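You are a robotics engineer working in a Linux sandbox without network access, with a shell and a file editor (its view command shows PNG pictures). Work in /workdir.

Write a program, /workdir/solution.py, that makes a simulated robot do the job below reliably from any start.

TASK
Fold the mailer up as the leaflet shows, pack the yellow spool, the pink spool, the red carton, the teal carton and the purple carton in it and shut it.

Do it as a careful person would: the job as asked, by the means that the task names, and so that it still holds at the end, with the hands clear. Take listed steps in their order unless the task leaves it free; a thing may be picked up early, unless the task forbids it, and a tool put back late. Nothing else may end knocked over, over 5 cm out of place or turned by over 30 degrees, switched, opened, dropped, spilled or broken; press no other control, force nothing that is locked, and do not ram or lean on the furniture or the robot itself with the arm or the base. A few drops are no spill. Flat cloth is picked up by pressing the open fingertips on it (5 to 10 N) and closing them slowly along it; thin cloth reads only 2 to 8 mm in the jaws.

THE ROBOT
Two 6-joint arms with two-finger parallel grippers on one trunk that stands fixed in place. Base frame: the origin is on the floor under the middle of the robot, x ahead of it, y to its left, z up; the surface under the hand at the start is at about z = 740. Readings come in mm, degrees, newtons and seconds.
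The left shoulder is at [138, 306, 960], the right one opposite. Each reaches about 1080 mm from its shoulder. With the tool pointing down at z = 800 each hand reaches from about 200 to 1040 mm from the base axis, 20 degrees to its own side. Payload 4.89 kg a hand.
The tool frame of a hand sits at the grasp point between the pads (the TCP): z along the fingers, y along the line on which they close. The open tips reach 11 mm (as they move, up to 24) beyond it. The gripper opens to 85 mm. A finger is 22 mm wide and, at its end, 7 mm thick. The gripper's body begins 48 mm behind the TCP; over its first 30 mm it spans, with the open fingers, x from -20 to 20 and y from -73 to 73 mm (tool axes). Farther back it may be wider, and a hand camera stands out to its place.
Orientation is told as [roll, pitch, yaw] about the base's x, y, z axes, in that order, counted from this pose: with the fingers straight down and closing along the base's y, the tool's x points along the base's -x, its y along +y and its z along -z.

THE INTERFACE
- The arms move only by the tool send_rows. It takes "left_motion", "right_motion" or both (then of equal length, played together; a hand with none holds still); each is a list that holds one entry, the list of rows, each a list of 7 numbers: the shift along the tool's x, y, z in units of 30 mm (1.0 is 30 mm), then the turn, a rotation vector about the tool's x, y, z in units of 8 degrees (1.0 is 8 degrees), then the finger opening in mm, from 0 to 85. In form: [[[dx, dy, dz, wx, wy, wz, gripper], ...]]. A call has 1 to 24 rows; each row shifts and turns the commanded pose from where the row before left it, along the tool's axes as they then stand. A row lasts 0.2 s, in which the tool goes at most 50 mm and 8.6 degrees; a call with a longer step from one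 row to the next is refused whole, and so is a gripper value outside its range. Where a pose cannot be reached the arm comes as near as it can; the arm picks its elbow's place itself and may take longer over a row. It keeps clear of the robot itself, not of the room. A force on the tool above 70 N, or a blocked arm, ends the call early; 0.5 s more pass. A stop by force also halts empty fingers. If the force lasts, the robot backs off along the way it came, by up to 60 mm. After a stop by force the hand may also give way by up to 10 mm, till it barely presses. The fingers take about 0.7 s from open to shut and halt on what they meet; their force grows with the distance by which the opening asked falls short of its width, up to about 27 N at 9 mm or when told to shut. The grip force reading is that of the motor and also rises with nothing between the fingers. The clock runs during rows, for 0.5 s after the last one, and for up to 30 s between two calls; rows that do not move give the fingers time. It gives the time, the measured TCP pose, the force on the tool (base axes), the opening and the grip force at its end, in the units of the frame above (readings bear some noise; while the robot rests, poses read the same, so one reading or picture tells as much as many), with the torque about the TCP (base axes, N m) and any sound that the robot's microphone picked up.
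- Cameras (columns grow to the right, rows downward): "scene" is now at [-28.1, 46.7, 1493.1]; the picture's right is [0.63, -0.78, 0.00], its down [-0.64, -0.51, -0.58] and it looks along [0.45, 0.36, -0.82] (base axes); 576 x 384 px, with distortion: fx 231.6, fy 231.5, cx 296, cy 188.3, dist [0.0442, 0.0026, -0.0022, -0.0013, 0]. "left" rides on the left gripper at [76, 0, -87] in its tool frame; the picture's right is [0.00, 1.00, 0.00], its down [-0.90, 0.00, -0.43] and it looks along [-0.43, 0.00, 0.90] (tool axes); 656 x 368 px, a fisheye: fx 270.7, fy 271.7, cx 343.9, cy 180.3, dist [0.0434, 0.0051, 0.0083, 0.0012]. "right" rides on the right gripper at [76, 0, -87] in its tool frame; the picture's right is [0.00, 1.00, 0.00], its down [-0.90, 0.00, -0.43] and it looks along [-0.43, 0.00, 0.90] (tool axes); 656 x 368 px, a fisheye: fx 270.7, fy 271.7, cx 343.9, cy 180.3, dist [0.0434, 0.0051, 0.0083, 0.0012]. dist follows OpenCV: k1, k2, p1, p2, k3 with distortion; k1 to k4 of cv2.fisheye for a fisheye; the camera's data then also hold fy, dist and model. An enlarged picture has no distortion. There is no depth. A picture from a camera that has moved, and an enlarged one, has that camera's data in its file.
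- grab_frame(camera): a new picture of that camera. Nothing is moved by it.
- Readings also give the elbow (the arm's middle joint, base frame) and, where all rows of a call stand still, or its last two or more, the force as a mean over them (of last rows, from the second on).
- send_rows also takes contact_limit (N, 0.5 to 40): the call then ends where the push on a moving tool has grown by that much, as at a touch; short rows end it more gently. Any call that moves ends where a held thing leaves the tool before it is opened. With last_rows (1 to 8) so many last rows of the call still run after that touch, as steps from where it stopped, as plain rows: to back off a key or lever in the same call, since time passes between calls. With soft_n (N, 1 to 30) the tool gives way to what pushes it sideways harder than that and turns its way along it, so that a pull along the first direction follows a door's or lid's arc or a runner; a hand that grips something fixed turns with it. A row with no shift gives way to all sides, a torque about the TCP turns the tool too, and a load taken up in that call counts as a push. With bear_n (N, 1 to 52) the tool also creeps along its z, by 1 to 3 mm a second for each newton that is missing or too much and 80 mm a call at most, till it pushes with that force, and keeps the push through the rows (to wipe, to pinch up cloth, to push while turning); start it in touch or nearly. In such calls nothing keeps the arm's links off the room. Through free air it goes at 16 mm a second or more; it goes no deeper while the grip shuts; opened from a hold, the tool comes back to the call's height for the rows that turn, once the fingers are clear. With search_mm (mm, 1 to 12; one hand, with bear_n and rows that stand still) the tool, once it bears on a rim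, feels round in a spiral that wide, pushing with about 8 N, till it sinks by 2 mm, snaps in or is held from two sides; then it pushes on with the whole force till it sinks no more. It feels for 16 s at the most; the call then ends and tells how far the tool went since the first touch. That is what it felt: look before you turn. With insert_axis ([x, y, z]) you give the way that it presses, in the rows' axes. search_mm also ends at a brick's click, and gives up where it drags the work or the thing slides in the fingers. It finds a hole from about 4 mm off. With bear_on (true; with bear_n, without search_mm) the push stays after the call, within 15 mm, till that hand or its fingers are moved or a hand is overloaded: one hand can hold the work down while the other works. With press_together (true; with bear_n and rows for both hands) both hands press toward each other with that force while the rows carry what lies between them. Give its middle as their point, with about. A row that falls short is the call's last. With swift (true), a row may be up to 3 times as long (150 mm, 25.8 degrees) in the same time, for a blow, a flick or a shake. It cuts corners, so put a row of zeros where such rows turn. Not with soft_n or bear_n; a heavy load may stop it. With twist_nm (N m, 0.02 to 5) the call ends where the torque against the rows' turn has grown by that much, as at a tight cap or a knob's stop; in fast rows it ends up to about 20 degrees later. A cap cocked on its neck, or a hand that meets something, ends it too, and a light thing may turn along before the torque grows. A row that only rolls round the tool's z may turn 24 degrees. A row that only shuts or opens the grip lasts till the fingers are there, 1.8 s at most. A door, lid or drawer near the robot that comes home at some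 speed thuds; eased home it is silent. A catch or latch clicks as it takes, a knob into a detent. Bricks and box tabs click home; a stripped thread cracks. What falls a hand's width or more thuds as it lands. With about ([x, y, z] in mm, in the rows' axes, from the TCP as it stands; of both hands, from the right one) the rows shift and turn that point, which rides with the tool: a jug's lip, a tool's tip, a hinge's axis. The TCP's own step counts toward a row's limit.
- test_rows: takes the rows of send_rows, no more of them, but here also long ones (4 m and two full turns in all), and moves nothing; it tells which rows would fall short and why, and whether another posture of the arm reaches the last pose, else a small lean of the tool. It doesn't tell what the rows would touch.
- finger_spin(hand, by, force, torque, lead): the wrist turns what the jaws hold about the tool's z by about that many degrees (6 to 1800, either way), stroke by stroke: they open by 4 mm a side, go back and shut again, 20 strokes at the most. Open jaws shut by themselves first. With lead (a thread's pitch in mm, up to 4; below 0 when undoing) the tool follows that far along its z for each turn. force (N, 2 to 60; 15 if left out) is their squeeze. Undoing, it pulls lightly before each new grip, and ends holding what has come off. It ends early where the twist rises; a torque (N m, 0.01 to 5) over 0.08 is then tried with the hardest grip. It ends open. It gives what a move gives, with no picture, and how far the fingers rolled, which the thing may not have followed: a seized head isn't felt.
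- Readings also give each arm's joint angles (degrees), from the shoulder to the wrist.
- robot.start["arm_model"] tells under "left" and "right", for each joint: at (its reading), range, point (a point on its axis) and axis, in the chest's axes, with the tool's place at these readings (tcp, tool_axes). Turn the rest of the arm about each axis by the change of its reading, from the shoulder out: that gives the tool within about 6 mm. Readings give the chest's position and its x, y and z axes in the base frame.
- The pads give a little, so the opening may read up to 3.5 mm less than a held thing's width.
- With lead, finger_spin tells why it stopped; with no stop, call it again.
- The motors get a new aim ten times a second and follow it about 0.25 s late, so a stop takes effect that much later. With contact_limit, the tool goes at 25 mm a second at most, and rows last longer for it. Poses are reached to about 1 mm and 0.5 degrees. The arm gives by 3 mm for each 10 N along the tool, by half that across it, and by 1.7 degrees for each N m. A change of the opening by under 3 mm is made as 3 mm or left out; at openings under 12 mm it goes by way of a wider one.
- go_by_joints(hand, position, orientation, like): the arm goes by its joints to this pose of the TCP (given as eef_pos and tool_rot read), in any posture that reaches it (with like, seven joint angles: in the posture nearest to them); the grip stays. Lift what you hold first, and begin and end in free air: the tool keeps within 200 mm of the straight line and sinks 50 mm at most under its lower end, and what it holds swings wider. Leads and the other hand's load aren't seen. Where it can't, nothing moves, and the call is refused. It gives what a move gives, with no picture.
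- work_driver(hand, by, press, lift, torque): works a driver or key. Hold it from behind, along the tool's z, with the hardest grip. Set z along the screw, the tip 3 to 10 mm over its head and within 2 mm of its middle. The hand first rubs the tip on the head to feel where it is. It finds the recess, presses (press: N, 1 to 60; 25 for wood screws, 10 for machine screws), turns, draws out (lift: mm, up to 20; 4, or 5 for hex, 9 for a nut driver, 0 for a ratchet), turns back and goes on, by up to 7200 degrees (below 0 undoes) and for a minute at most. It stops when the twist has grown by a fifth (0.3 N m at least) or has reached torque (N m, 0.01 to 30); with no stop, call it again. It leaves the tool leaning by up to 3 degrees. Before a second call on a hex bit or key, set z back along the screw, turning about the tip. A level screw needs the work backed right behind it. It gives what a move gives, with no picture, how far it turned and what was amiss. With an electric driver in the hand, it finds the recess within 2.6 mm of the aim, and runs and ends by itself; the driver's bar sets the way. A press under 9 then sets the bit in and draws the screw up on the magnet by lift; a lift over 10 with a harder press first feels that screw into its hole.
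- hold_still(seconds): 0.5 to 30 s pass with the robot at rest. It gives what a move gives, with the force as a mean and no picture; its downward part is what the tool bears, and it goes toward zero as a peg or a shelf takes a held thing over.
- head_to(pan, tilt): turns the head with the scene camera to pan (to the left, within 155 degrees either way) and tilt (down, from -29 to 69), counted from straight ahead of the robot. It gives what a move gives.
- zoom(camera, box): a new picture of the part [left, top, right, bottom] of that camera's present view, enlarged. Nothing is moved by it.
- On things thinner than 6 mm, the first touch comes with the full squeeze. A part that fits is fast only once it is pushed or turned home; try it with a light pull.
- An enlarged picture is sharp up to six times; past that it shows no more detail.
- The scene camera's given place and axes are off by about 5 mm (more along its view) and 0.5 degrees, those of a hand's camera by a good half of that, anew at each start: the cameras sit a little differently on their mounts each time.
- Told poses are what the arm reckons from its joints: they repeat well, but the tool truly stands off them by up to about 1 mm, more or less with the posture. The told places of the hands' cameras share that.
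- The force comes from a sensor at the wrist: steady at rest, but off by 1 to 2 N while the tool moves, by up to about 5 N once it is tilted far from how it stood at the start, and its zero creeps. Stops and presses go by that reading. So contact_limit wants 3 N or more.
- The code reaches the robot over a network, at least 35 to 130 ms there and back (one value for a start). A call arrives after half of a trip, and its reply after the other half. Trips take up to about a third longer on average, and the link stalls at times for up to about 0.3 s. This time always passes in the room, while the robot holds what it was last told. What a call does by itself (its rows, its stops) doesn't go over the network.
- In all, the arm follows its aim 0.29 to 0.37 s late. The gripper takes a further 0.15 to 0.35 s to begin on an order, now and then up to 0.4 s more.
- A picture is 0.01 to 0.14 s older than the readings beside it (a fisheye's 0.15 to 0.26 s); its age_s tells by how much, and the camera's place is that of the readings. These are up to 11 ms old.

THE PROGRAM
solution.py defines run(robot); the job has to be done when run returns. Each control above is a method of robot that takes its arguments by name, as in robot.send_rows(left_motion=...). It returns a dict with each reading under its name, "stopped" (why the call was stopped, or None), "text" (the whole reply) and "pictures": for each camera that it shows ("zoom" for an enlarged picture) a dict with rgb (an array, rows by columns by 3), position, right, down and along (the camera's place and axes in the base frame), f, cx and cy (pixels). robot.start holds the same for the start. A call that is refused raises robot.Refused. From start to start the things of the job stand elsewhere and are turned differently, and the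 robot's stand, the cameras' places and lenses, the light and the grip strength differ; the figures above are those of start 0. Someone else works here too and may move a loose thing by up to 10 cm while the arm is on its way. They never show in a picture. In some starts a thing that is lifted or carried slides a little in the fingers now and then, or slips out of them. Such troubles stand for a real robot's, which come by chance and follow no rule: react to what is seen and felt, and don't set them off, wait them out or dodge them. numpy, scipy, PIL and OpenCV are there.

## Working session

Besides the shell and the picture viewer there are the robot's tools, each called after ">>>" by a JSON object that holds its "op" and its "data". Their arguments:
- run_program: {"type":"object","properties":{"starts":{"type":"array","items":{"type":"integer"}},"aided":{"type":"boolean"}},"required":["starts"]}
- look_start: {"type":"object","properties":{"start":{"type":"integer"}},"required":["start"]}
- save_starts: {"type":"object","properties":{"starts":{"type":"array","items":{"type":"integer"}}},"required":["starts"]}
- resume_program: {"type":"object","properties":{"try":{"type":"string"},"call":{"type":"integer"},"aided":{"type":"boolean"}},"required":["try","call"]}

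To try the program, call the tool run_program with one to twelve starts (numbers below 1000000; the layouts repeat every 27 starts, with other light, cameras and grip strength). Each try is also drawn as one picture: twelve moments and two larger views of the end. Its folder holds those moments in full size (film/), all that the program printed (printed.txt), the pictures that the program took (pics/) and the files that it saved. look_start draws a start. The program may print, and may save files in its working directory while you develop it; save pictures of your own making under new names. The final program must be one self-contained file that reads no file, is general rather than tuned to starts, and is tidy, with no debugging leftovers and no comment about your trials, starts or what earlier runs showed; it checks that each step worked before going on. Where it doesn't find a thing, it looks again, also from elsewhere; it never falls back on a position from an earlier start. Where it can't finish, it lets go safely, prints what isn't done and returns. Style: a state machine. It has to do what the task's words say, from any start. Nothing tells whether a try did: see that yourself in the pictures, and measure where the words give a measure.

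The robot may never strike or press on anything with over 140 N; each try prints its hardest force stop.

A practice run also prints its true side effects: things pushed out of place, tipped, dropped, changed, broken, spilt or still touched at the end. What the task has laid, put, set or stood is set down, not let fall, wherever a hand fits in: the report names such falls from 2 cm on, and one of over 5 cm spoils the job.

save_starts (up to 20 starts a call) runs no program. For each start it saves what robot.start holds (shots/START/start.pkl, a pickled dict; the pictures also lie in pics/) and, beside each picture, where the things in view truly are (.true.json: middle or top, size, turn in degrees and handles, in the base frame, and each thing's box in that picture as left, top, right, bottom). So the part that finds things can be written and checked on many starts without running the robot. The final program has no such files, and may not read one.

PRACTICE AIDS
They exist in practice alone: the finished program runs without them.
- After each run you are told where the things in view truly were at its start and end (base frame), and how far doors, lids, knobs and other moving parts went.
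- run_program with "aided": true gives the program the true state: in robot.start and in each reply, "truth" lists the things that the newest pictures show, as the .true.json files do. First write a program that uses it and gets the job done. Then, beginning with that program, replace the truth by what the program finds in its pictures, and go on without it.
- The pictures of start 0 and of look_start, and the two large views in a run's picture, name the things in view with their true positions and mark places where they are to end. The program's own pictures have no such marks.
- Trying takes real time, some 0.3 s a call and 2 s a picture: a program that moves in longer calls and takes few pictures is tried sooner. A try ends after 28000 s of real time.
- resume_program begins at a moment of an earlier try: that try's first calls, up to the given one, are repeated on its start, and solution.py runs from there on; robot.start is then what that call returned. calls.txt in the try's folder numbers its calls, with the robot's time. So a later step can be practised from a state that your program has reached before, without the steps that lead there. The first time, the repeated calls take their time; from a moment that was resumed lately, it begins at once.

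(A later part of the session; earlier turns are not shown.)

```bash
cd /workdir && for s in 2 103 117; do echo "=== $s"; dev/lg 054 $s | awk '/## shut_lid/{p=1} p' | cut -c1-220 | head -40; done
```

```text
=== 2
## shut_lid call 433 t 685.5 cpu 92
 434 694.6 approach:1495 l[19.3 264.8 169.4] F[-0.1 -1.1 -0.5] w0.0 r[94. -69.7 90.] F[0.9 -0.3 0.4] w0.0 | fw=89 iw=88 lid=2 lf=49 rbe=94 rfe=90 rlw=93 rs=90 wt=91 
 435 695.7 approach:1495 l[19.4 264.8 169.2] F[-0.2 -0.9 -0.9] w0.0 r[94.2 -69.8 90.1] F[0.8 -0.5 0.4] w0.0 | fw=89 iw=88 lid=2 lf=49 rbe=94 rfe=90 rlw=93 rs=90 wt=91 
 439 697.5 hold_corner:1169 r[93.6 -68.4 62.4] F[0.1 0.1 -0.2] w0.0 | fw=89 iw=88 lid=2 lf=49 rbe=94 rfe=90 rlw=93 rs=90 wt=91 
 440 699.0 hold_corner:1170 r[93.5 -68.2 53.2] F[0.5 -0.6 7.7] w0.0 | fw=89 iw=88 lid=2 lf=49 rbe=94 rfe=90 rlw=93 rs=90 wt=91 
 441 700.3 close_lid:1338 l[19.6 259.5 54.9] F[-0.1 0.2 0.7] w0.0 | fw=89 iw=88 lid=2 lf=49 rbe=94 rfe=90 rlw=93 rs=90 wt=91 
 442 705.9 close_lid:1339 l[19.9 41.3 87.7] F[-0.8 1.4 3.6] w0.0 | bw=91 fw=89 lid=48 lf=49 rbe=94 rfe=90 rlw=93 rs=90 wt=91 
 443 707.2 close_lid:1339 l[19.9 33.4 75.9] F[-0.8 0.9 3.7] w0.0 | bw=91 fw=89 lid=63 lf=49 rbe=94 rfe=90 rlw=93 rs=90 wt=91 
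 444 708.5 close_lid:1343 r[104. -72.7 61.4] F[0. 0.3 -0.1] w0.0 | bw=91 lbe=95 lid=63 lf=49 rbe=94 rfe=90 rlw=93 rs=90 wt=91 
 445 709.8 close_lid:1344 r[110.3 -124.7 79.8] F[-0.2 0.8 -0.4] w0.0 | bw=91 lbe=95 lid=63 lf=49 rbe=94 rfe=90 rlw=93 rs=90 wt=91 
 446 710.8 close_lid:1345 l[19.7 31.6 71.3] F[-1.2 1. 3.6] w0.0 | bw=91 iw=88 lid=68 lf=49 rbe=94 rfe=90 rlw=93 rs=90 wt=91 
 447 712.9 close_lid:1346 r[20.3 -91. 89.] F[-1. -0.5 -0.5] w0.0 | bw=91 fw=89 iw=88 lid=68 lf=49 rbe=94 rfe=90 rlw=93 wt=91 
 448 715.8 close_lid:1347 r[20.1 -61.2 70.1] F[-1.4 -2.5 -0.5] w0.0 | bw=86 fw=89 iw=88 lid=77 lf=64 rbe=91 rfe=90 rlw=93 wt=91 
 449 717.4 close_lid:1349 l[20. 29.6 65.8] F[0. 0.8 2.4] w0.0 r[20.2 -62.7 61.] F[-1.4 -1.4 0.3] w0.0 | bw=86 fw=89 iw=88 lid=81 lf=62 rbe=90 rfe=90 rlw=93 wt=91 
 450 718.7 close_lid:1349 l[20.1 28.9 62.9] F[-0.3 1. 1.5] w0.0 r[20.1 -63.4 56.2] F[-1.2 -2.1 -0.2] w0.0 | bw=86 fw=89 iw=88 lid=84 lf=57 rbe=90 rfe=90 rlw=93 wt=91 
 451 720.4 close_lid:1349 l[20.2 27.9 59.2] F[-0.5 0.7 2.5] w0.0 r[20.4 -73.7 56.2] F[-1.3 0.2 -0.5] w0.0 | bw=88 fw=89 iw=88 lid=86 lf=48 rbe=90 rfe=90 rlw=93 wt=91 
 452 721.5 close_lid:1353 r[30.1 -129.5 89.7] F[-1.3 -0.2 -1.3] w0.0 | bw=88 fw=89 iw=88 lid=86 lf=48 rbe=90 rlw=93 rs=90 wt=91 
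 453 723.0 close_lid:1354 l[20.3 27.8 55.2] F[-1.2 -0.3 10.1] w0.0 | bw=87 fw=89 iw=88 lid=89 lf=29 rbe=89 rlw=93 rs=90 wt=91 
 454 724.4 rise:1129 l[20. 27.7 119.8] F[-0.6 0.7 0.6] w0.0 | bw=78 fw=89 iw=88 llw=91 lid=59 lf=39 rfe=90 rlw=93 wt=91 
!! FAILED shut_lid the lid does not go down
 455 726.5 let_go:1479 l[20.2 27.9 130.6] F[0. 0.5 0.1] w0.0 | bw=76 fw=89 iw=88 llw=91 lid=58 lf=39 rfe=90 rlw=93 wt=91 
 456 728.7 let_go:1479 r[30.2 -129.4 100.5] F[-1.5 -0.2 -1.1] w0.0 | bw=76 fw=89 iw=88 llw=91 lid=58 lf=39 rfe=90 rlw=93 wt=91 
## arrange call 456 t 728.7 cpu 93
## shut_lid call 462 t 728.7 cpu 94
 463 733.1 approach:1495 l[20.5 265.2 169.] F[-0.8 0.3 0.] w0.0 r[94.2 -70. 91.6] F[-0.1 0.1 -0.7] w0.0 | fw=89 iw=88 lid=51 lf=40 rbe=88 rfe=90 rlw=92 rs=90 wt=91 
 471 740.6 park:1468 l[-346.6 -232.9 286.2] F[0.2 0.4 0.5] w0.0 r[348. -255.6 282.4] F[-0.7 0.5 0.2] w0.0 | llw=91 ls=90 rfe=90 
 472 742.1 park:1468 l[-362.4 -253.7 291.5] F[1. 1.1 0.3] w0.0 r[358.7 -263.4 290.4] F[-0.3 0.9 0.2] w0.0 | 
!! FAILED locate the mailer is not to be seen
!! FAILED shut_lid the mailer is not to be seen
 476 745.6 let_go:1479 l[-362.3 -253.7 301.1] F[-0.5 -0.9 -0.3] w0.0 | 
 477 747.7 let_go:1479 r[358.4 -263.3 300.4] F[-0.2 -0.5 -0.2] w0.0 | 
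## arrange call 477 t 747.7 cpu 96
 481 750.6 park:1468 l[-362.3 -254.6 290.] F[-0.5 -1.3 1.1] w0.0 r[357.8 -264.4 289.9] F[-0.5 -0.3 0.2] w0.0 | rfe=90 
!! FAILED locate the mailer is not to be seen
!! FAILED arrange the mailer is not to be seen
 485 754.1 let_go:1479 l[-362.2 -254.9 300.1] F[-0.4 0. -1.4] w0.0 | rfe=90 
 486 756.2 let_go:1479 r[357.9 -264.4 300.3] F[0.4 0.1 -0.4] w0.0 | 
## arrange call 486 t 756.2 cpu 98
 490 759.0 park:1468 l[-362.3 -255.9 289.9] F[-0.5 0.1 -0.8] w0.0 | 
!! FAILED locate the mailer is not to be seen
=== 103
## shut_lid call 492 t 809.3 cpu 102
 493 819.1 approach:1495 l[20.3 264.6 169.1] F[1.4 0.6 0.2] w0.0 r[93.7 -70.5 90.2] F[0.2 -0.8 0.4] w0.0 | fw=89 iw=87 lid=2 lf=50 rbe=95 rfe=90 rlw=92 rs=90 wt=92 
 494 820.2 approach:1495 l[20.3 264.5 169.2] F[1.5 0.7 0.3] w0.0 r[93.8 -70.5 90.3] F[0.1 -1. 0.4] w0.0 | fw=89 iw=87 lid=2 lf=50 rbe=95 rfe=90 rlw=92 rs=90 wt=92 
 498 822.4 hold_corner:1169 r[93.5 -69.2 62.4] F[-0.1 0.2 0.9] w0.0 | fw=89 iw=87 lid=2 lf=50 rbe=95 rfe=90 rlw=92 rs=90 wt=92 
 499 824.0 hold_corner:1170 r[92.8 -69.1 53.] F[1.8 -3.1 7.7] w0.0 | fw=90 iw=87 lid=2 lf=50 rbe=95 rfe=90 rlw=92 rs=90 wt=92 
 500 825.5 close_lid:1338 l[20.8 259.8 54.6] F[-0.7 0.7 -0.4] w0.0 | fw=90 iw=87 lid=2 lf=50 rbe=95 rfe=90 rlw=92 rs=90 wt=92 
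 501 831.1 close_lid:1339 l[20. 41.3 87.2] F[-0.7 1. 3.] w0.0 | bw=91 fw=90 lid=49 lf=50 rbe=95 rfe=90 rlw=92 rs=90 wt=92 
 502 832.6 close_lid:1339 l[20.1 33.8 75.7] F[-0.7 1.4 1.8] w0.0 | bw=91 fw=90 lid=63 lf=50 rbe=95 rfe=90 rlw=92 rs=90 wt=92 
 503 834.0 close_lid:1343 r[102.2 -74.7 61.1] F[0.4 -0. 0.] w0.0 | bw=91 iw=87 lid=63 lf=50 rbe=95 rfe=90 rlw=92 rs=90 wt=92 
 504 835.5 close_lid:1344 r[110.2 -125.5 79.7] F[-0.1 0.3 0.1] w0.0 | bw=91 iw=87 lid=63 lf=50 rbe=95 rfe=90 rlw=92 rs=90 wt=92 
 505 836.5 close_lid:1345 l[20.1 31.7 71.3] F[0.3 1.5 2.1] w0.0 | bw=91 iw=87 lid=68 lf=50 rbe=95 rfe=90 rlw=92 rs=90 wt=92 
 506 838.8 close_lid:1346 r[20.1 -92.8 88.7] F[0.2 -0.4 -0.9] w0.0 | bw=91 fw=89 iw=87 lid=68 lf=50 rbe=95 rfe=90 rlw=92 wt=92 
 507 841.8 close_lid:1347 r[19.7 -63.9 69.2] F[0.9 -4.7 -1.2] w0.0 | bw=89 fw=89 iw=87 lid=68 lf=95 rbe=95 rfe=90 rlw=92 wt=92 
 508 843.5 close_lid:1349 l[19.9 31.7 67.9] F[-1. 4.2 3.7] w0.0 r[19.5 -65.6 60.] F[1. -4. -1.5] w0.0 | bw=88 fw=89 iw=87 lid=74 lf=93 rbe=95 rfe=90 rlw=92 wt=92 
 509 844.9 close_lid:1349 l[19.9 31.7 67.2] F[-1.2 5.8 10.] w0.0 r[19.3 -66.1 57.5] F[-0.3 -4. 2.7] w0.0 | bw=88 fw=89 iw=87 lid=74 lf=92 rbe=95 rfe=90 rlw=92 wt=92 
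 510 846.6 close_lid:1349 l[20. 31.5 67.1] F[-3.3 6.2 17.] w0.0 r[19.7 -74.9 56.4] F[0. 0.2 -1.1] w0.0 | bw=88 fw=89 iw=87 lid=74 lf=92 rbe=95 rfe=90 rlw=92 wt=92 
 511 847.8 close_lid:1351 r[30. -130.8 89.6] F[0.3 0.6 -1.5] w0.0 | bw=88 fw=89 iw=87 lid=74 lf=92 rbe=95 rlw=92 rs=90 wt=92 
!! FAILED shut_lid the flap or a wing catches on a wall
 512 850.3 let_go:1479 l[19.8 28.7 91.5] F[-0.5 0.7 -0.2] w0.0 | bw=79 fw=89 iw=87 lid=56 lf=53 rbe=95 rfe=90 rlw=92 wt=92 
 513 852.6 let_go:1479 r[30.1 -130.9 100.1] F[0.6 -0.1 -1.5] w0.0 | bw=78 fw=89 iw=87 lid=56 lf=53 rbe=95 rfe=90 rlw=92 wt=92 
## arrange call 513 t 852.6 cpu 103
 524 861.7 park:1468 l[-430.7 -105.5 274.7] F[-1. 0.7 -0.7] w0.0 r[407.6 -207.5 282.6] F[-0.1 0.4 -0.3] w0.0 | llw=92 ls=90 
 525 863.3 park:1468 l[-450.3 -111.3 282.6] F[-0.3 1.8 -0.6] w0.0 r[424.5 -211.6 291.5] F[-0.1 -0.1 -0.1] w0.0 | llw=92 
!! FAILED locate the mailer is not to be seen
!! FAILED arrange the mailer is not to be seen
 529 867.3 let_go:1479 l[-442.5 -258.5 293.1] F[-0.8 -1.1 -0.4] w0.0 | llw=92 
 530 869.5 let_go:1479 r[434.7 -333.6 300.9] F[0. 0.3 -0.7] w0.0 | llw=92 
## arrange call 530 t 869.5 cpu 106
 535 873.1 park:1468 r[436.2 -332.8 289.8] F[0.1 0.2 0.3] w0.0 | llw=92 
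!! FAILED locate the mailer is not to be seen
!! FAILED arrange the mailer is not to be seen
 539 876.8 let_go:1479 l[-441.7 -262.5 302.4] F[-0.4 -1.3 -0.6] w0.0 | 
 540 879.0 let_go:1479 r[436.1 -332.4 299.5] F[0.3 0.1 -0.3] w0.0 | 
## arrange call 540 t 879.0 cpu 108
 545 882.5 park:1468 l[-441.9 -262.4 289.3] F[-1.1 -1.3 0.3] w0.0 | llw=92 
!! FAILED locate the mailer is not to be seen
!! FAILED arrange the mailer is not to be seen
 549 886.3 let_go:1479 l[-442.7 -261.5 299.3] F[0.4 0.2 -1.] w0.0 | 
 550 888.6 let_go:1479 r[434.6 -334.1 309.1] F[0.1 0.1 -0.8] w0.0 | 
## arrange call 550 t 888.6 cpu 111
=== 117
## shut_lid call 407 t 666.8 cpu 93
 408 676.2 approach:1495 l[-94.5 -70.4 89.3] F[-0.5 -1.1 -0.1] w0.0 r[-20.1 264.4 170.4] F[-1.2 -0.3 0.] w0.0 | fw=89 iw=88 lbe=93 lfe=90 llw=92 ls=90 lid=7 lf=50 wt=91 
 409 677.1 approach:1495 l[-94.4 -70.5 89.5] F[-0.4 -1.3 0.] w0.0 r[-20.2 264.3 170.6] F[-1.3 -0.1 0.1] w0.0 | fw=89 iw=88 lbe=93 lfe=90 llw=92 ls=90 lid=7 lf=50 wt=91 
 413 679.0 hold_corner:1169 l[-93.8 -69.8 61.2] F[-0.4 0.5 -0.3] w0.0 | fw=89 iw=88 lbe=93 lfe=90 llw=92 ls=90 lid=7 lf=50 wt=91 
 414 680.5 hold_corner:1170 l[-93.2 -68.4 52.7] F[-0.6 -1.6 5.8] w0.0 | fw=89 iw=88 lbe=93 lfe=90 llw=92 ls=90 lid=7 lf=50 wt=91 
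 415 681.9 close_lid:1338 r[-20.5 259.2 56.1] F[0.3 0.8 0.4] w0.0 | fw=89 iw=88 lbe=93 lfe=90 llw=92 ls=90 lid=7 lf=50 wt=91 
 416 687.4 close_lid:1339 r[-19.6 41.8 88.3] F[1. 1.8 3.6] w0.0 | bw=91 fw=89 lbe=93 lfe=90 llw=92 ls=90 lid=48 lf=50 wt=91 
 417 688.7 close_lid:1339 r[-20.2 33.9 76.6] F[1.2 1.2 3.1] w0.0 | bw=91 fw=89 lbe=93 lfe=90 llw=92 ls=90 lid=63 lf=50 wt=91 
 418 690.1 close_lid:1343 l[-103.6 -74.1 60.7] F[-0.1 0.6 -1.1] w0.0 | bw=91 iw=88 lbe=93 lfe=90 llw=92 ls=90 lid=63 lf=50 wt=91 
 419 691.4 close_lid:1344 l[-110.2 -125.6 80.] F[-0. 1.2 -1.2] w0.0 | bw=91 iw=88 lbe=93 lfe=90 llw=92 ls=90 lid=63 lf=50 wt=91 
 420 692.4 close_lid:1345 r[-20.3 31.5 71.5] F[1.1 2.1 2.5] w0.0 | bw=91 iw=88 lbe=93 lfe=90 llw=92 ls=90 lid=68 lf=50 wt=91 
 421 694.5 close_lid:1346 l[-20.2 -92.5 88.1] F[-0.2 1.5 -0.4] w0.0 | bw=91 fw=89 iw=88 lbe=93 lfe=90 llw=92 lid=68 lf=50 wt=91 
 422 697.5 close_lid:1347 l[-20.3 -63.4 68.3] F[0.1 -3.4 -0.8] w0.0 | bw=87 fw=89 iw=88 lbe=93 lfe=90 llw=92 lid=71 lf=96 wt=91 
 423 699.0 close_lid:1349 l[-20.6 -65.4 59.2] F[0.7 -2.3 -1.5] w0.0 r[-20.5 31.7 68.8] F[1.4 4.4 6.6] w0.0 | bw=87 fw=89 iw=88 lbe=93 lfe=90 llw=92 lid=76 lf=93 wt=91 
 424 700.4 close_lid:1349 l[-20.4 -65.7 57.5] F[-2.6 -3. 3.2] w0.0 r[-20.4 31.5 67.6] F[-1.1 5.7 8.1] w0.0 | bw=86 fw=89 iw=88 lbe=93 lfe=90 llw=92 lid=77 lf=92 wt=91 
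 425 701.9 close_lid:1349 l[-20.2 -74.9 56.] F[0.3 1.5 -0.6] w0.0 r[-20.4 30.6 67.6] F[0.5 5.6 17.] w0.0 | bw=87 fw=89 iw=88 lbe=93 lfe=90 llw=92 lid=76 lf=93 wt=91 
 426 703.0 close_lid:1351 l[-30.1 -130.7 90.1] F[-0. 1.9 -0.1] w0.0 | bw=88 fw=89 iw=88 lbe=93 llw=92 ls=90 lid=76 lf=93 wt=91 
!! FAILED shut_lid the flap or a wing catches on a wall
 427 705.2 let_go:1479 l[-30.3 -130.9 99.9] F[-0.1 1.4 -0.4] w0.0 | bw=88 iw=88 lbe=93 llw=92 ls=90 lid=76 lf=92 rbe=94 wt=91 
 428 707.5 let_go:1479 r[-20.4 28.1 91.2] F[0.8 0.5 0.1] w0.0 | bw=86 fw=89 iw=88 lbe=90 llw=92 ls=90 lid=77 lf=90 wt=91 
## arrange call 428 t 707.5 cpu 93
## shut_lid call 434 t 707.5 cpu 95
 435 712.0 approach:1495 l[-94.1 -70.1 89.9] F[0.2 0.5 -0.6] w0.0 r[-19.7 263.4 159.8] F[0.6 -0.1 0.8] w0.0 | fw=89 iw=88 lbe=90 lfe=90 llw=92 ls=90 lid=77 lf=90 wt=91 
 439 713.8 hold_corner:1169 l[-93.2 -68.6 61.1] F[-0.3 -0.1 0.2] w0.0 | fw=89 iw=88 lbe=90 lfe=90 llw=92 ls=90 lid=77 lf=90 wt=91 
 440 715.3 hold_corner:1170 l[-93.4 -68.6 52.7] F[-2.8 -1.6 8.1] w0.0 | fw=89 iw=88 lbe=90 lfe=90 llw=92 ls=90 lid=78 lf=90 wt=91 
 441 716.6 close_lid:1338 r[-20.6 260.1 56.2] F[0.1 0.6 -0.2] w0.0 | fw=89 iw=88 lbe=89 lfe=90 llw=92 ls=90 lid=78 lf=89 wt=91 
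 442 722.2 close_lid:1339 r[-19. 41.3 87.4] F[-0.2 1.2 -0.6] w0.0 | bw=86 fw=89 lbe=89 lfe=90 llw=92 ls=90 lid=78 lf=89 wt=91 
 443 723.5 close_lid:1339 r[-19.9 33.5 76.4] F[-0.3 1.4 -0.2] w0.0 | bw=86 fw=89 lbe=89 lfe=90 llw=92 ls=90 lid=78 lf=89 wt=91 
 444 724.9 close_lid:1343 l[-103.5 -73.5 59.6] F[-0.5 0.2 -0.5] w0.0 | bw=86 iw=88 lbe=89 lfe=90 llw=92 ls=90 lid=78 lf=89 wt=91 
 445 726.2 close_lid:1344 l[-109.9 -125.1 79.8] F[-0.5 -0.4 -0.9] w0.0 | bw=86 iw=88 lbe=89 lfe=90 llw=92 ls=90 lid=78 lf=89 wt=91 
 446 727.2 close_lid:1345 r[-19.8 32.1 71.6] F[-0.1 1.1 0.1] w0.0 | bw=86 iw=88 lbe=89 lfe=90 llw=92 ls=90 lid=78 lf=89 wt=91 
 447 729.3 close_lid:1346 l[-20. -91.3 88.4] F[0.1 1.3 0.1] w0.0 | bw=86 fw=89 iw=88 lbe=89 lfe=90 llw=92 lid=78 lf=89 wt=91 
 448 732.3 close_lid:1347 l[-19.9 -61.9 68.9] F[-0.4 0.6 -0.4] w0.0 | bw=86 fw=89 iw=88 lbe=89 lfe=90 llw=92 lid=78 lf=89 wt=91 
 449 733.8 close_lid:1349 l[-19.7 -63.4 60.4] F[-0.7 0.8 1.2] w0.0 r[-19.4 30.8 68.5] F[1.2 1.9 5.1] w0.0 | bw=86 fw=89 iw=88 lbe=89 lfe=90 llw=92 lid=78 lf=89 wt=91 
 450 735.1 close_lid:1349 l[-19.5 -64.8 55.5] F[-0.7 -0.3 2.4] w0.0 r[-19.4 30.8 68.3] F[2.1 1.5 10.4] w0.0 | bw=86 fw=89 iw=88 lbe=89 lfe=90 llw=92 lid=78 lf=89 wt=91 
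 451 736.7 close_lid:1349 l[-19.4 -74.6 55.7] F[-0.1 1.5 0.2] w0.0 r[-19.4 30.8 68.1] F[3.5 2.1 18.6] w0.0 | bw=86 fw=89 iw=88 lbe=89 lfe=90 llw=92 lid=78 lf=89 wt=91 
 452 737.8 close_lid:1351 l[-30.2 -130.3 90.1] F[-0. 1.2 -0.8] w0.0 | bw=86 fw=89 iw=88 lbe=89 llw=92 ls=90 lid=78 lf=89 wt=91 
!! FAILED shut_lid the flap or a wing catches on a wall
 453 740.0 let_go:1479 l[-30.2 -130.5 99.5] F[-0.4 0.9 0.1] w0.0 | bw=86 iw=88 lbe=89 llw=92 ls=90 lid=78 lf=89 rbe=89 wt=91 
 454 742.3 let_go:1479 r[-18.7 28.3 91.5] F[-0.1 0.4 -1.1] w0.0 | bw=86 fw=89 iw=88 lbe=89 llw=91 ls=90 lid=78 lf=89 wt=91 
```

```bash
cd /workdir && cat src/a_base.py && cat dev/log.py && ls runs/054_start103/pics | tail -30 | tr '\n' ' '
```

```text
"""Folds a card mailer, packs five things into it and shuts it.

Lengths are in mm, angles in degrees, forces in N. The mailer's own frame has its origin on the bench
under the middle of the base panel, x to the mailer's right and y toward the lid.
"""
import collections
import contextlib
import enum
import itertools
import math
import re

import cv2
import numpy as np
from scipy import ndimage
from scipy.spatial import cKDTree
from scipy.spatial.transform import Rotation

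BENCH_Z = 740.0
HANDS = ("left", "right")
OTHER = {"left": "right", "right": "left"}


class Failed(Exception):
    """A step did not work."""


# ---------------------------------------------------------------- geometry

def vec(*values):
    return np.array(values, float)


X, Y, Z = np.eye(3)


def sin(angle):
    return math.sin(math.radians(angle))


def cos(angle):
    return math.cos(math.radians(angle))


def wrap(angle):
    return (angle + 180) % 360 - 180


def heading(angle):
    return vec(cos(angle), sin(angle), 0)


def azimuth(v):
    return math.degrees(math.atan2(v[1], v[0]))


def spin(axis, angle):
    return Rotation.from_rotvec(np.radians(angle) * np.asarray(axis, float)).as_matrix()


def grid(xs, ys, z=0.0):
    gx, gy = np.meshgrid(xs, ys)
    return np.stack([gx, gy, np.full(gx.shape, z)], -1)


def from_rpy(rpy):
    return Rotation.from_euler("xyz", rpy, degrees=True).as_matrix() @ np.diag([-1.0, 1.0, -1.0])


def tool(camera, lean=0, toward=0):
    """Tool axes, fingers down: the camera's side faces one azimuth and the hand leans toward another."""
    return spin(heading(toward + 90), lean) @ from_rpy([0, 0, camera - 180])


class Frame:
    """Axes standing on the bench. With mirror=-1, x is reversed and the two hands swap their parts."""

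    def __init__(self, pose=(0, 0, 0), mirror=1):
        self.origin = vec(pose[0], pose[1], BENCH_Z)
        self.axes = spin(Z, pose[2]) * vec(mirror, 1, 1)
        self.mirror = mirror
        self.left, self.right = HANDS[::mirror]

    def point(self, p):
        return self.origin + np.asarray(p, float) @ self.axes.T

    def local(self, p):
        return (np.asarray(p, float) - self.origin) @ self.axes

    def tool(self, axes):
        return self.axes @ axes * vec(1, self.mirror, 1)

    def local_tool(self, axes):
        return self.axes.T @ axes * vec(1, self.mirror, 1)


# ---------------------------------------------------------------- the mailer

THICK = 3.0
SIDE_X, SIDE_LEN = 101.5, 48.2
EAR_Y = 68.2
WALL_Y, WALL_LEN, TOP_LEN, INNER_LEN = 71.5, 48.0, 7.0, 45.5
LID_LEN, FLAP_LEN = 133.1, 40.4
WING_X, WING_LEN = 96.8, 41.2
FLAP_Y = WALL_Y + WALL_LEN + LID_LEN
SIGN = {"left": -1, "right": 1}


def both_halves(half):
    return half + [(-x, y) for x, y in reversed(half)]


def make_panels():
    """Each panel's parent, a point on its crease, its direction away from the crease and its flat outline."""
    panels = {
        "base": (None, (0, 0), (0, 1), both_halves([(101.5, -71.5), (101.5, 71.5)])),
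        "front wall": ("base", (0, -71.5), (0, -1), both_halves([(103, -120), (103, -71.5)])),
        "wall top": ("front wall", (0, -119.5), (0, -1), both_halves([(100, -126.5), (100, -119.5)])),
        "inner wall": ("wall top", (0, -126.5), (0, -1), both_halves(
            [(39, -172.3), (41, -175.3), (71, -175.3), (73, -172.3), (96, -172.3), (99, -126.5)])),
        "back wall": ("base", (0, 71.5), (0, 1), both_halves([(103, 71.5), (103, 120)])),
        "lid": ("back wall", (0, 119.5), (0, 1), both_halves([(98, 119.5), (98, 252.6)])),
        "flap": ("lid", (0, 252.6), (0, 1), both_halves([(93, 252.6), (81, 293)])),
    }
    for side, s in SIGN.items():
        def placed(outline):
            return [(s * x, y) for x, y in outline][::s]
        panels[f"{side} side"] = ("base", (s * 101.5, 0), (s, 0), placed(
            [(101.5, -68.2), (149.7, -68.2), (149.7, 68.2), (101.5, 68.2)]))
        panels[f"{side} front ear"] = (f"{side} side", (0, -68.2), (0, -1), placed(
            [(104, -128.3), (137.8, -128.3), (147.8, -108), (147.8, -68.2), (104, -68.2)]))
        panels[f"{side} back ear"] = (f"{side} side", (0, 68.2), (0, 1), placed(
            [(104, 68.2), (147.8, 68.2), (147.8, 103.5), (138, 123.5), (104, 123.5)]))
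        panels[f"{side} wing"] = ("lid", (s * 96.8, 0), (s, 0), placed(
            [(96.8, 124.8), (106, 128.7), (117, 137.3), (126, 148), (137.4, 171), (137.4, 231.3), (96.8, 246.3)]))
    return panels


PANELS = make_panels()


def panel_frames(angles):
    """The turn and shift that take each panel from the flat blank to its folded place."""
    frames = {"base": (np.eye(3), np.zeros(3))}
    for name, (parent, crease, out, _) in PANELS.items():
        if parent:
            turn, shift = frames[parent]
            fold, pivot = spin(vec(out[1], -out[0], 0), angles.get(name, 0)), vec(*crease, THICK / 2)
            frames[name] = (turn @ fold, shift + turn @ (pivot - fold @ pivot))
    return frames


def rim(name, gap):
    """Points along a panel's flat outline, with the outline's direction at each."""
    corners = np.array([(*p, 0) for p in PANELS[name][3]], float)
    points, along = [], []
    for a, b in zip(corners, np.roll(corners, -1, 0)):
        length = np.linalg.norm(b - a)
        count = max(1, round(length / gap))
        points += [a + (b - a) * (i + 0.5) / count for i in range(count)]
        along += [(b - a) / length] * count
    return np.array(points), np.array(along)


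def surface(name, gap):
    """Points on and inside a panel's flat outline."""
    corners = np.array(PANELS[name][3], np.float32)
    (x0, y0), (x1, y1) = corners.min(0), corners.max(0)
    inside = [(x, y, 0) for x in np.arange(x0 + gap, x1, gap) for y in np.arange(y0 + gap, y1, gap)
              if cv2.pointPolygonTest(corners, (x, y), False) > 0]
    return np.concatenate([rim(name, gap)[0], np.reshape(inside, (-1, 3))])


SURFACES = {name: surface(name, 14) + Z * THICK / 2 for name in PANELS}


def card_points(angles):
    """Points all over the mailer, in its own frame."""
    return np.concatenate([SURFACES[name] @ turn.T + shift for name, (turn, shift) in panel_frames(angles).items()])


# ---- dev logging
import time as _time
np.set_printoptions(suppress=True,precision=1,linewidth=220)
_T={}; _F=open('log.txt','w'); _J=[None]; _N=[0]
def _log(*a): print(*a,file=_F,flush=True)
def _ab(n): return ''.join(w[0] for w in n.split()[1:]) if n!='mailer lid' else 'lid'
def _truth(L):
    fresh=[t for t in L.get('truth',[])]
    for t in fresh: _T[t['name']]=t
    return ' '.join(f"{_ab(t['name'])}={t['now']:.0f}" for t in sorted(fresh,key=lambda t:t['name']) if 'now' in t and t['name'].startswith('mailer') and abs(t['now'])>1.5)
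_call=Rig.call
def _c(self,control,**a):
    L=_call(self,control,**a); _N[0]+=1; s=_truth(L); J=_J[0]
    if control=='send_rows' and J.pose is not None:
        f=Frame(J.pose); o=[]
        for h in HANDS:
            if h+'_motion' in a:
                ax=from_rpy(L[h+'_tool_rot']); o.append(f"{h[0]}{f.local(L[h+'_eef_pos']+ax@TIP)} F{(L[h+'_ft_force']-self.unloaded[h])@f.axes} w{L[h+'_gripper_width']}")
        ex=[l[:70]+l[70:][-70:]*('reach' in l) for l in L['text'].split('\n') if not l.startswith(('time_s','left_','right_','chest','head pan','left joints','right joints','stops so far'))]
        import sys; fr=sys._getframe(1); names=[]
        while fr: 
            if fr.f_code.co_name not in('play','go','_w','run','<module>','travel','grip') and fr.f_globals is globals(): names.append(f'{fr.f_code.co_name}:{fr.f_lineno}')
            fr=fr.f_back
        _log(' ',_N[0],L['time_s'],names[0] if names else '',*o,'|',s,*ex,L.get('heard') or '')
    return L
Rig.call=_c
def _wrap(name):
    f=getattr(Job,name)
    def _w(self,*a,**k):
        _J[0]=self
        if name not in('locate','travel'): _log('##',name,*[x for x in a if isinstance(x,str)],'call',_N[0],'t',self.rig.readings['time_s'],'cpu',round(_time.process_time()))
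        try: r=f(self,*a,**k)
        except Failed as e: _log('!! FAILED',name,e); raise
        m=_T.get('mailer')
        if name in('locate','calibrate'):
            _log('  @',name,self.pose,'err',m and np.array([*(self.pose[:2]-m['centre'][:2]),wrap(self.pose[2]-m['yaw'])]),'tilt',m and m['tilt'],'share',_S[0],'|',' '.join(f"{_ab(n)}={t['now']:.0f}" for n,t in sorted(_T.items()) if 'now' in t and n.startswith('mailer') and abs(t['now'])>1.5))
        if name=='calibrate': _log('   errors',*self.rig.errors.values())
        if name in('survey','pick','put_aside','pack_item'):
            _log('   items',*[f"{n.split()[0]}{p}"+(f"e{p[:2]-_T[n]['centre'][:2]}" if n in _T else '') for n,p in self.items.items() if name=='survey' or any(n is x or (isinstance(x,str) and n==x) for x in a) or (name=='pack_item' and n in self.packed)])
        if name=='survey':
            import pickle; pickle.dump((self.rig.room.__dict__|{'bench':self.rig.room.bench.__dict__},self.pose,self.items),open('room.pkl','wb'))
        return r
    setattr(Job,name,_w)
for _n in('survey','arrange','fold_side','fold_ears','fold_front','crease_wing','crease_flap','fold_back','pack_item','shut_lid','locate','calibrate','pick','put_aside','slide','search_item'): _wrap(_n)
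_fi=fit_item
def fit_item(view,name,near,floor=0.0):
    r=_fi(view,name,near,floor); import sys
    if sys._getframe(1).f_code.co_name!='find_item': _log('   fit',name,view.camera,r[0],round(r[1],2),r[0][:2]-_T[name]['centre'][:2] if name in _T else '')
    return r
_S=[0]; _fit=fit_mailer
def fit_mailer(*a,**k):
    r=_fit(*a,**k); _S[0]=round(r[2],2); return r
import pickle as _pk
_SN={}
def _snap(J,name):
    r=J.rig
    if r.room is None or J.places is None: return
    d={k:v for k,v in J.__dict__.items() if k not in('rig','handlers','held','steps')}
    _SN[_N[0]]=_pk.dumps((name,d,r.errors,{h:tuple(p) for h,p in r.aim.items()},r.unloaded,{h:tuple(p) for h,p in r.parked.items()},r.room.bench.__dict__,r.room.depth,np.packbits(r.room.bare)))
    _pk.dump(_SN,open('snaps.pkl','wb'))
def _ws(name):
    f=getattr(Job,name)
    def _w(self): _snap(self,name); return f(self)
    _w.__name__=name
    setattr(Job,name,_w)
for _n in('arrange','fold_side','fold_ears','fold_front','crease_wing','crease_flap','fold_back','pack_item','shut_lid'): _ws(_n)
def _restore(robot,blob,call):
    name,d,err,aim,unl,parked,bench,depth,bare=_pk.loads(blob)
    J=Job(robot); _J[0]=J; _N[0]=call; J.__dict__.update(d); J.packed=J.packed if isinstance(J.packed,dict) else {n:np.zeros(2) for n in SLOTS if n in J.packed}; r=J.rig; r.errors.update(err); r.unloaded=unl
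    r.aim={h:r.measured(h,p[2]) for h,p in aim.items()}; r.parked={h:Pose(*p) for h,p in parked.items()}
    b=Frame(); b.__dict__.update(bench); r.room=Room(b,depth); r.room.bare=np.unpackbits(bare)[:r.room.bare.size].reshape(r.room.bare.shape)>0; r.room.learn([],[])
    r.look('scene')
    return J,next(s for s,h in J.handlers.items() if h.__name__==name)
591_scene.json 591_scene.png 594_zoom.json 594_zoom.png 595_zoom.json 595_zoom.png 596_scene.json 596_scene.png 597_zoom.json 597_zoom.png 599_scene.json 599_scene.png 600_zoom.json 600_zoom.png 601_scene.json 601_scene.png 604_zoom.json 604_zoom.png 605_zoom.json 605_zoom.png 606_scene.json 606_scene.png 607_zoom.json 607_zoom.png 609_scene.json 609_scene.png 610_zoom.json 610_zoom.png 611_scene.json 611_scene.png 
```

View /workdir/runs/054_start117/film.png

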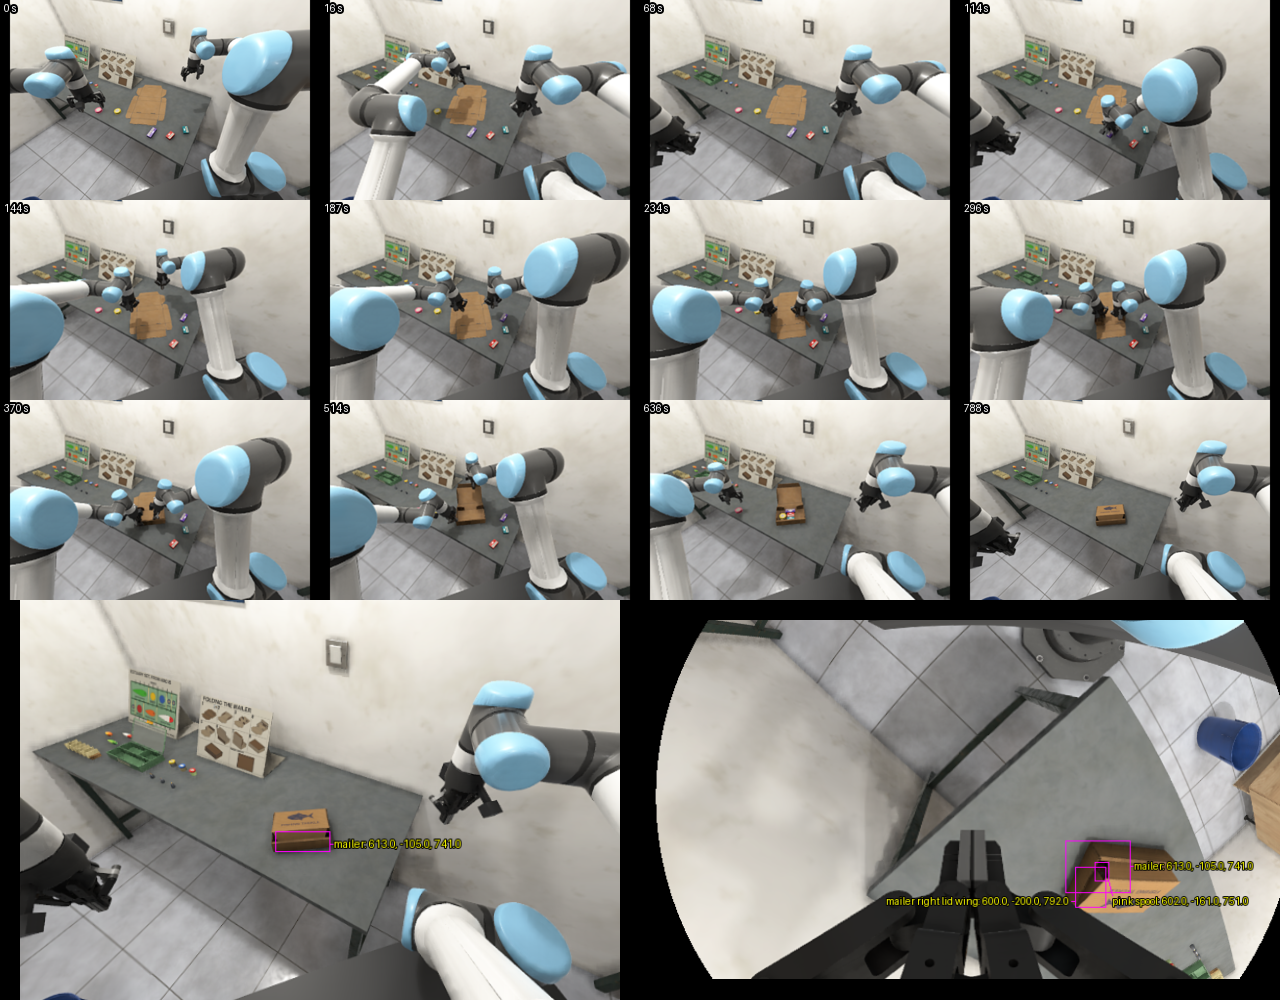

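```bash
cd /workdir && for s in 2 103 117 26 15 113; do echo "=== $s"; awk '/## shut_lid/{p=1} p' runs/054_start$s/log.txt | grep -E '@|close_lid:13(47|49|54)' | cut -c1-200 | head -8; done; grep -n "TUCK\|BACKWARD\|HOLD_CORNER\|^TIP\|^HOVER" src/[bcdefg]*.py
```

```text
=== 2
  @ locate [569.2  21.1 -89.4] err [-0.8  1.1 -0.4] tilt 0 share 0.75 | bw=40 fw=89 iw=88 lbe=95 lfe=90 llw=91 ls=90 lid=2 lf=49 rbe=94 rfe=90 rlw=93 rs=90 wt=91
  448 715.8 close_lid:1347 r[ 20.1 -61.2  70.1] F[-1.4 -2.5 -0.5] w0.0 | bw=86 fw=89 iw=88 lid=77 lf=64 rbe=91 rfe=90 rlw=93 wt=91 
  449 717.4 close_lid:1349 l[20.  29.6 65.8] F[0.  0.8 2.4] w0.0 r[ 20.2 -62.7  61. ] F[-1.4 -1.4  0.3] w0.0 | bw=86 fw=89 iw=88 lid=81 lf=62 rbe=90 rfe=90 rlw=93 wt=91 
  450 718.7 close_lid:1349 l[20.1 28.9 62.9] F[-0.3  1.   1.5] w0.0 r[ 20.1 -63.4  56.2] F[-1.2 -2.1 -0.2] w0.0 | bw=86 fw=89 iw=88 lid=84 lf=57 rbe=90 rfe=90 rlw=93 wt=91 
  451 720.4 close_lid:1349 l[20.2 27.9 59.2] F[-0.5  0.7  2.5] w0.0 r[ 20.4 -73.7  56.2] F[-1.3  0.2 -0.5] w0.0 | bw=88 fw=89 iw=88 lid=86 lf=48 rbe=90 rfe=90 rlw=93 wt=91 
  453 723.0 close_lid:1354 l[20.3 27.8 55.2] F[-1.2 -0.3 10.1] w0.0 | bw=87 fw=89 iw=88 lid=89 lf=29 rbe=89 rlw=93 rs=90 wt=91 
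  @ locate [579.7  21.3 -89.2] err [-0.3  1.3 -0.2] tilt 0 share 0.68 | bw=76 fw=89 iw=88 lbe=95 lfe=90 llw=91 ls=90 lid=58 lf=39 rbe=89 rfe=90 rlw=92 rs=90 wt=91
=== 103
  @ locate [491.5 146.2 -85.2] err [-1.5  0.2 -0.2] tilt 0 share 0.69 | bw=40 fw=89 iw=87 lbe=94 lfe=90 llw=92 ls=90 lid=2 lf=50 rbe=95 rfe=90 rlw=92 rs=90 wt=92
  507 841.8 close_lid:1347 r[ 19.7 -63.9  69.2] F[ 0.9 -4.7 -1.2] w0.0 | bw=89 fw=89 iw=87 lid=68 lf=95 rbe=95 rfe=90 rlw=92 wt=92 
  508 843.5 close_lid:1349 l[19.9 31.7 67.9] F[-1.   4.2  3.7] w0.0 r[ 19.5 -65.6  60. ] F[ 1.  -4.  -1.5] w0.0 | bw=88 fw=89 iw=87 lid=74 lf=93 rbe=95 rfe=90 rlw=92 wt=92 
  509 844.9 close_lid:1349 l[19.9 31.7 67.2] F[-1.2  5.8 10. ] w0.0 r[ 19.3 -66.1  57.5] F[-0.3 -4.   2.7] w0.0 | bw=88 fw=89 iw=87 lid=74 lf=92 rbe=95 rfe=90 rlw=92 wt=92 
  510 846.6 close_lid:1349 l[20.  31.5 67.1] F[-3.3  6.2 17. ] w0.0 r[ 19.7 -74.9  56.4] F[ 0.   0.2 -1.1] w0.0 | bw=88 fw=89 iw=87 lid=74 lf=92 rbe=95 rfe=90 rlw=92 wt=92 
=== 117
  @ locate [ 616.4 -104.2  -99.9] err [-0.6  0.8  0.1] tilt 0 share 0.85 | bw=38 fw=89 iw=88 lbe=93 lfe=90 llw=92 ls=90 lid=7 lf=50 rbe=94 rfe=90 rlw=94 rs=90 wt=91
  422 697.5 close_lid:1347 l[-20.3 -63.4  68.3] F[ 0.1 -3.4 -0.8] w0.0 | bw=87 fw=89 iw=88 lbe=93 lfe=90 llw=92 lid=71 lf=96 wt=91 
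  423 699.0 close_lid:1349 l[-20.6 -65.4  59.2] F[ 0.7 -2.3 -1.5] w0.0 r[-20.5  31.7  68.8] F[1.4 4.4 6.6] w0.0 | bw=87 fw=89 iw=88 lbe=93 lfe=90 llw=92 lid=76 lf=93 wt=91 
  424 700.4 close_lid:1349 l[-20.4 -65.7  57.5] F[-2.6 -3.   3.2] w0.0 r[-20.4  31.5  67.6] F[-1.1  5.7  8.1] w0.0 | bw=86 fw=89 iw=88 lbe=93 lfe=90 llw=92 lid=77 lf=92 wt=91 
  425 701.9 close_lid:1349 l[-20.2 -74.9  56. ] F[ 0.3  1.5 -0.6] w0.0 r[-20.4  30.6  67.6] F[ 0.5  5.6 17. ] w0.0 | bw=87 fw=89 iw=88 lbe=93 lfe=90 llw=92 lid=76 lf=93 wt=91 
  @ locate [ 613.6 -104.4 -100.2] err [-0.4 -0.4 -0.2] tilt 0 share 0.79 | bw=86 fw=89 iw=88 lbe=90 lfe=90 llw=92 ls=90 lid=77 lf=90 rbe=94 rfe=90 rlw=94 rs=90 wt=91
  @ locate [ 612.1 -104.2 -100.1] err [-1.9 -0.2 -0.1] tilt 0 share 0.79 | bw=86 fw=89 iw=88 lbe=90 lfe=90 llw=92 ls=90 lid=77 lf=90 rbe=94 rfe=90 rlw=94 rs=90 wt=91
  448 732.3 close_lid:1347 l[-19.9 -61.9  68.9] F[-0.4  0.6 -0.4] w0.0 | bw=86 fw=89 iw=88 lbe=89 lfe=90 llw=92 lid=78 lf=89 wt=91 
=== 26
  @ locate [ 566.7 -131.1  254.4] err [-1.3 -0.1  0.4] tilt 0 share 0.8 | bw=39 fw=89 iw=88 lbe=94 lfe=90 llw=93 ls=90 lid=3 lf=50 rbe=95 rfe=90 rlw=92 rs=90 wt=92
  460 730.9 close_lid:1347 l[-20.1 -62.2  68.1] F[ 1.  -6.5  0.3] w0.0 | bw=89 fw=89 iw=88 lbe=94 lfe=90 llw=93 lid=67 lf=99 wt=92 
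  461 732.4 close_lid:1349 l[-20.2 -64.4  58.8] F[ 1.4 -5.2 -0.9] w0.0 r[-18.8  31.7  69.5] F[1.7 4.8 6.8] w0.0 | bw=89 fw=89 iw=88 lbe=94 lfe=90 llw=93 lid=72 lf=98 wt=92 
  462 733.7 close_lid:1349 l[-20.6 -65.5  53.6] F[ 0.4 -5.2 -0.9] w0.0 r[-19.2  30.4  66.4] F[1.9 4.4 6.6] w0.0 | bw=90 fw=89 iw=88 lbe=94 lfe=90 llw=93 lid=74 lf=98 wt=92 
  463 735.2 close_lid:1349 l[-20.1 -73.9  55.1] F[ 0.5 -0.8  0. ] w0.0 r[-18.7  28.7  61.3] F[-0.2  1.4  4.2] w0.0 | bw=89 fw=89 iw=88 lbe=94 lfe=90 llw=93 lid=80 lf=95 wt=92 
  465 737.8 close_lid:1354 r[-19.3  27.4  52.7] F[-0.6  1.2  2.4] w0.0 | bw=87 fw=89 iw=88 lbe=91 llw=93 ls=90 lid=91 lf=88 wt=92 
  @ locate [ 565.3 -130.6  254.1] err [-0.7 -0.6  0.1] tilt 0 share 0.79 | bw=87 fw=89 iw=88 lbe=90 lfe=90 llw=93 ls=90 lid=91 lf=88 rbe=95 rfe=90 rlw=92 rs=90 wt=92
=== 15
  @ locate [584.8  10.7 -45.7] err [0.8 1.7 0.3] tilt 0 share 0.77 | bw=39 fw=89 iw=87 lbe=94 lfe=90 llw=91 ls=90 lf=49 rbe=94 rfe=90 rlw=92 rs=90 wt=92
  466 791.5 close_lid:1347 r[ 21.4 -63.6  69.3] F[-0.4 -4.7 -0.2] w0.0 | bw=90 fw=89 iw=87 lid=65 lf=102 rbe=94 rfe=90 rlw=92 wt=92 
  467 793.1 close_lid:1349 l[20.9 32.5 69.2] F[-1.4  3.4  6.5] w0.0 r[ 21.3 -65.1  60.1] F[ 0.3 -4.2 -1.7] w0.0 | bw=90 fw=89 iw=87 lid=70 lf=102 rbe=94 rfe=90 rlw=92 wt=92 
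  468 794.5 close_lid:1349 l[20.7 32.1 66.6] F[-1.5  4.   6.2] w0.0 r[ 21.2 -66.1  55.2] F[ 0.6 -3.8 -1.2] w0.0 | bw=89 fw=89 iw=87 lid=73 lf=100 rbe=94 rfe=90 rlw=92 wt=92 
  469 796.2 close_lid:1349 l[20.6 30.2 61.3] F[-0.5  2.   4. ] w0.0 r[ 21.3 -75.1  56.4] F[ 0.3  0.3 -0.4] w0.0 | bw=90 fw=89 iw=87 lid=79 lf=96 rbe=94 rfe=90 rlw=92 wt=92 
  471 799.0 close_lid:1354 l[20.8 29.1 52.9] F[-0.3  1.   2.9] w0.0 | bw=89 iw=87 lbe=94 lid=89 lf=91 rbe=94 rlw=92 rs=90 wt=92 
  @ locate [585.3  10.2 -45.3] err [1.3 1.2 0.7] tilt 0 share 0.85 | bw=87 fw=89 iw=87 lbe=94 lfe=90 llw=91 ls=90 lid=91 lf=89 rbe=90 rfe=90 rlw=92 rs=90 wt=92
=== 113
  @ locate [487.2 147.6 -91.2] err [ 0.2 -1.4 -0.2] tilt 0 share 0.78 | bw=36 fw=89 iw=92 lbe=94 lfe=90 llw=92 ls=89 lid=7 lf=49 rbe=94 rfe=90 rlw=95 rs=89 wt=87
  465 782.9 close_lid:1347 r[ 19.9 -62.6  69.2] F[ 0.2 -3.6  0.3] w0.0 | bw=88 fw=89 iw=92 lid=70 lf=96 rbe=94 rfe=90 rlw=95 wt=87 
  466 784.4 close_lid:1349 l[20.4 32.5 68.1] F[-0.4  4.5  5.6] w0.0 r[ 19.5 -64.5  60.1] F[-1.2 -3.7 -0.6] w0.0 | bw=87 fw=89 iw=92 lid=75 lf=94 rbe=94 rfe=90 rlw=95 wt=87 
  467 785.7 close_lid:1349 l[20.3 31.2 65.3] F[0.2 4.3 5.3] w0.0 r[ 19.5 -65.4  55.1] F[-1.5 -1.6  0.1] w0.0 | bw=88 fw=89 iw=92 lid=78 lf=94 rbe=94 rfe=90 rlw=95 wt=87 
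  468 787.2 close_lid:1349 l[20.1 29.1 60.2] F[-1.   1.   3.6] w0.0 r[ 19.4 -74.3  56. ] F[-1.4  0.8  0.2] w0.0 | bw=87 fw=89 iw=92 lid=84 lf=92 rbe=92 rfe=90 rlw=95 wt=87 
  470 789.9 close_lid:1354 l[20.5 28.  52.2] F[-0.3 -0.9  2.4] w0.0 | bw=87 fw=89 iw=92 lid=91 lf=88 rbe=89 rlw=94 rs=89 wt=87 
  @ locate [487.6 148.3 -91.1] err [ 0.6 -0.7 -0.1] tilt 0 share 0.8 | bw=87 fw=89 iw=92 lbe=94 lfe=90 llw=92 ls=89 lid=91 lf=88 rbe=89 rfe=90 rlw=94 rs=89 wt=87
src/b_arm.py:5:TIP = vec(0, 0, 23.8)
src/f_plan.py:5:HOVER = 80
src/f_plan.py:6:UPRIGHT, SIDEWAYS, BACKWARD = tool(-90), tool(0), tool(90)
src/f_plan.py:8:HOLD_CORNER, STRADDLE, TUCK = tool(180, 22, 200), tool(180, 18, 180), tool(180, 30, -90)
src/f_plan.py:18:    "back": [(((-93, -68, 53), HOLD_CORNER), ((40, 53, 189), tool(0, 42, -90))),
src/f_plan.py:19:             (((-93, -68, 53), HOLD_CORNER), ((40, 252, 10), SIDEWAYS))],
src/f_plan.py:20:    "lid": [(((-93, -68, 90), HOLD_CORNER), ((-20, 262, 55), BACKWARD)),
src/f_plan.py:21:            (((-93, -68, 53), HOLD_CORNER), ((-20, 30, 70), BACKWARD)),
src/f_plan.py:22:            *(((p, TUCK), ((-20, 30, 70), BACKWARD)) for p in ((-20, -62, 70), (-50, -125, 95)))],
```

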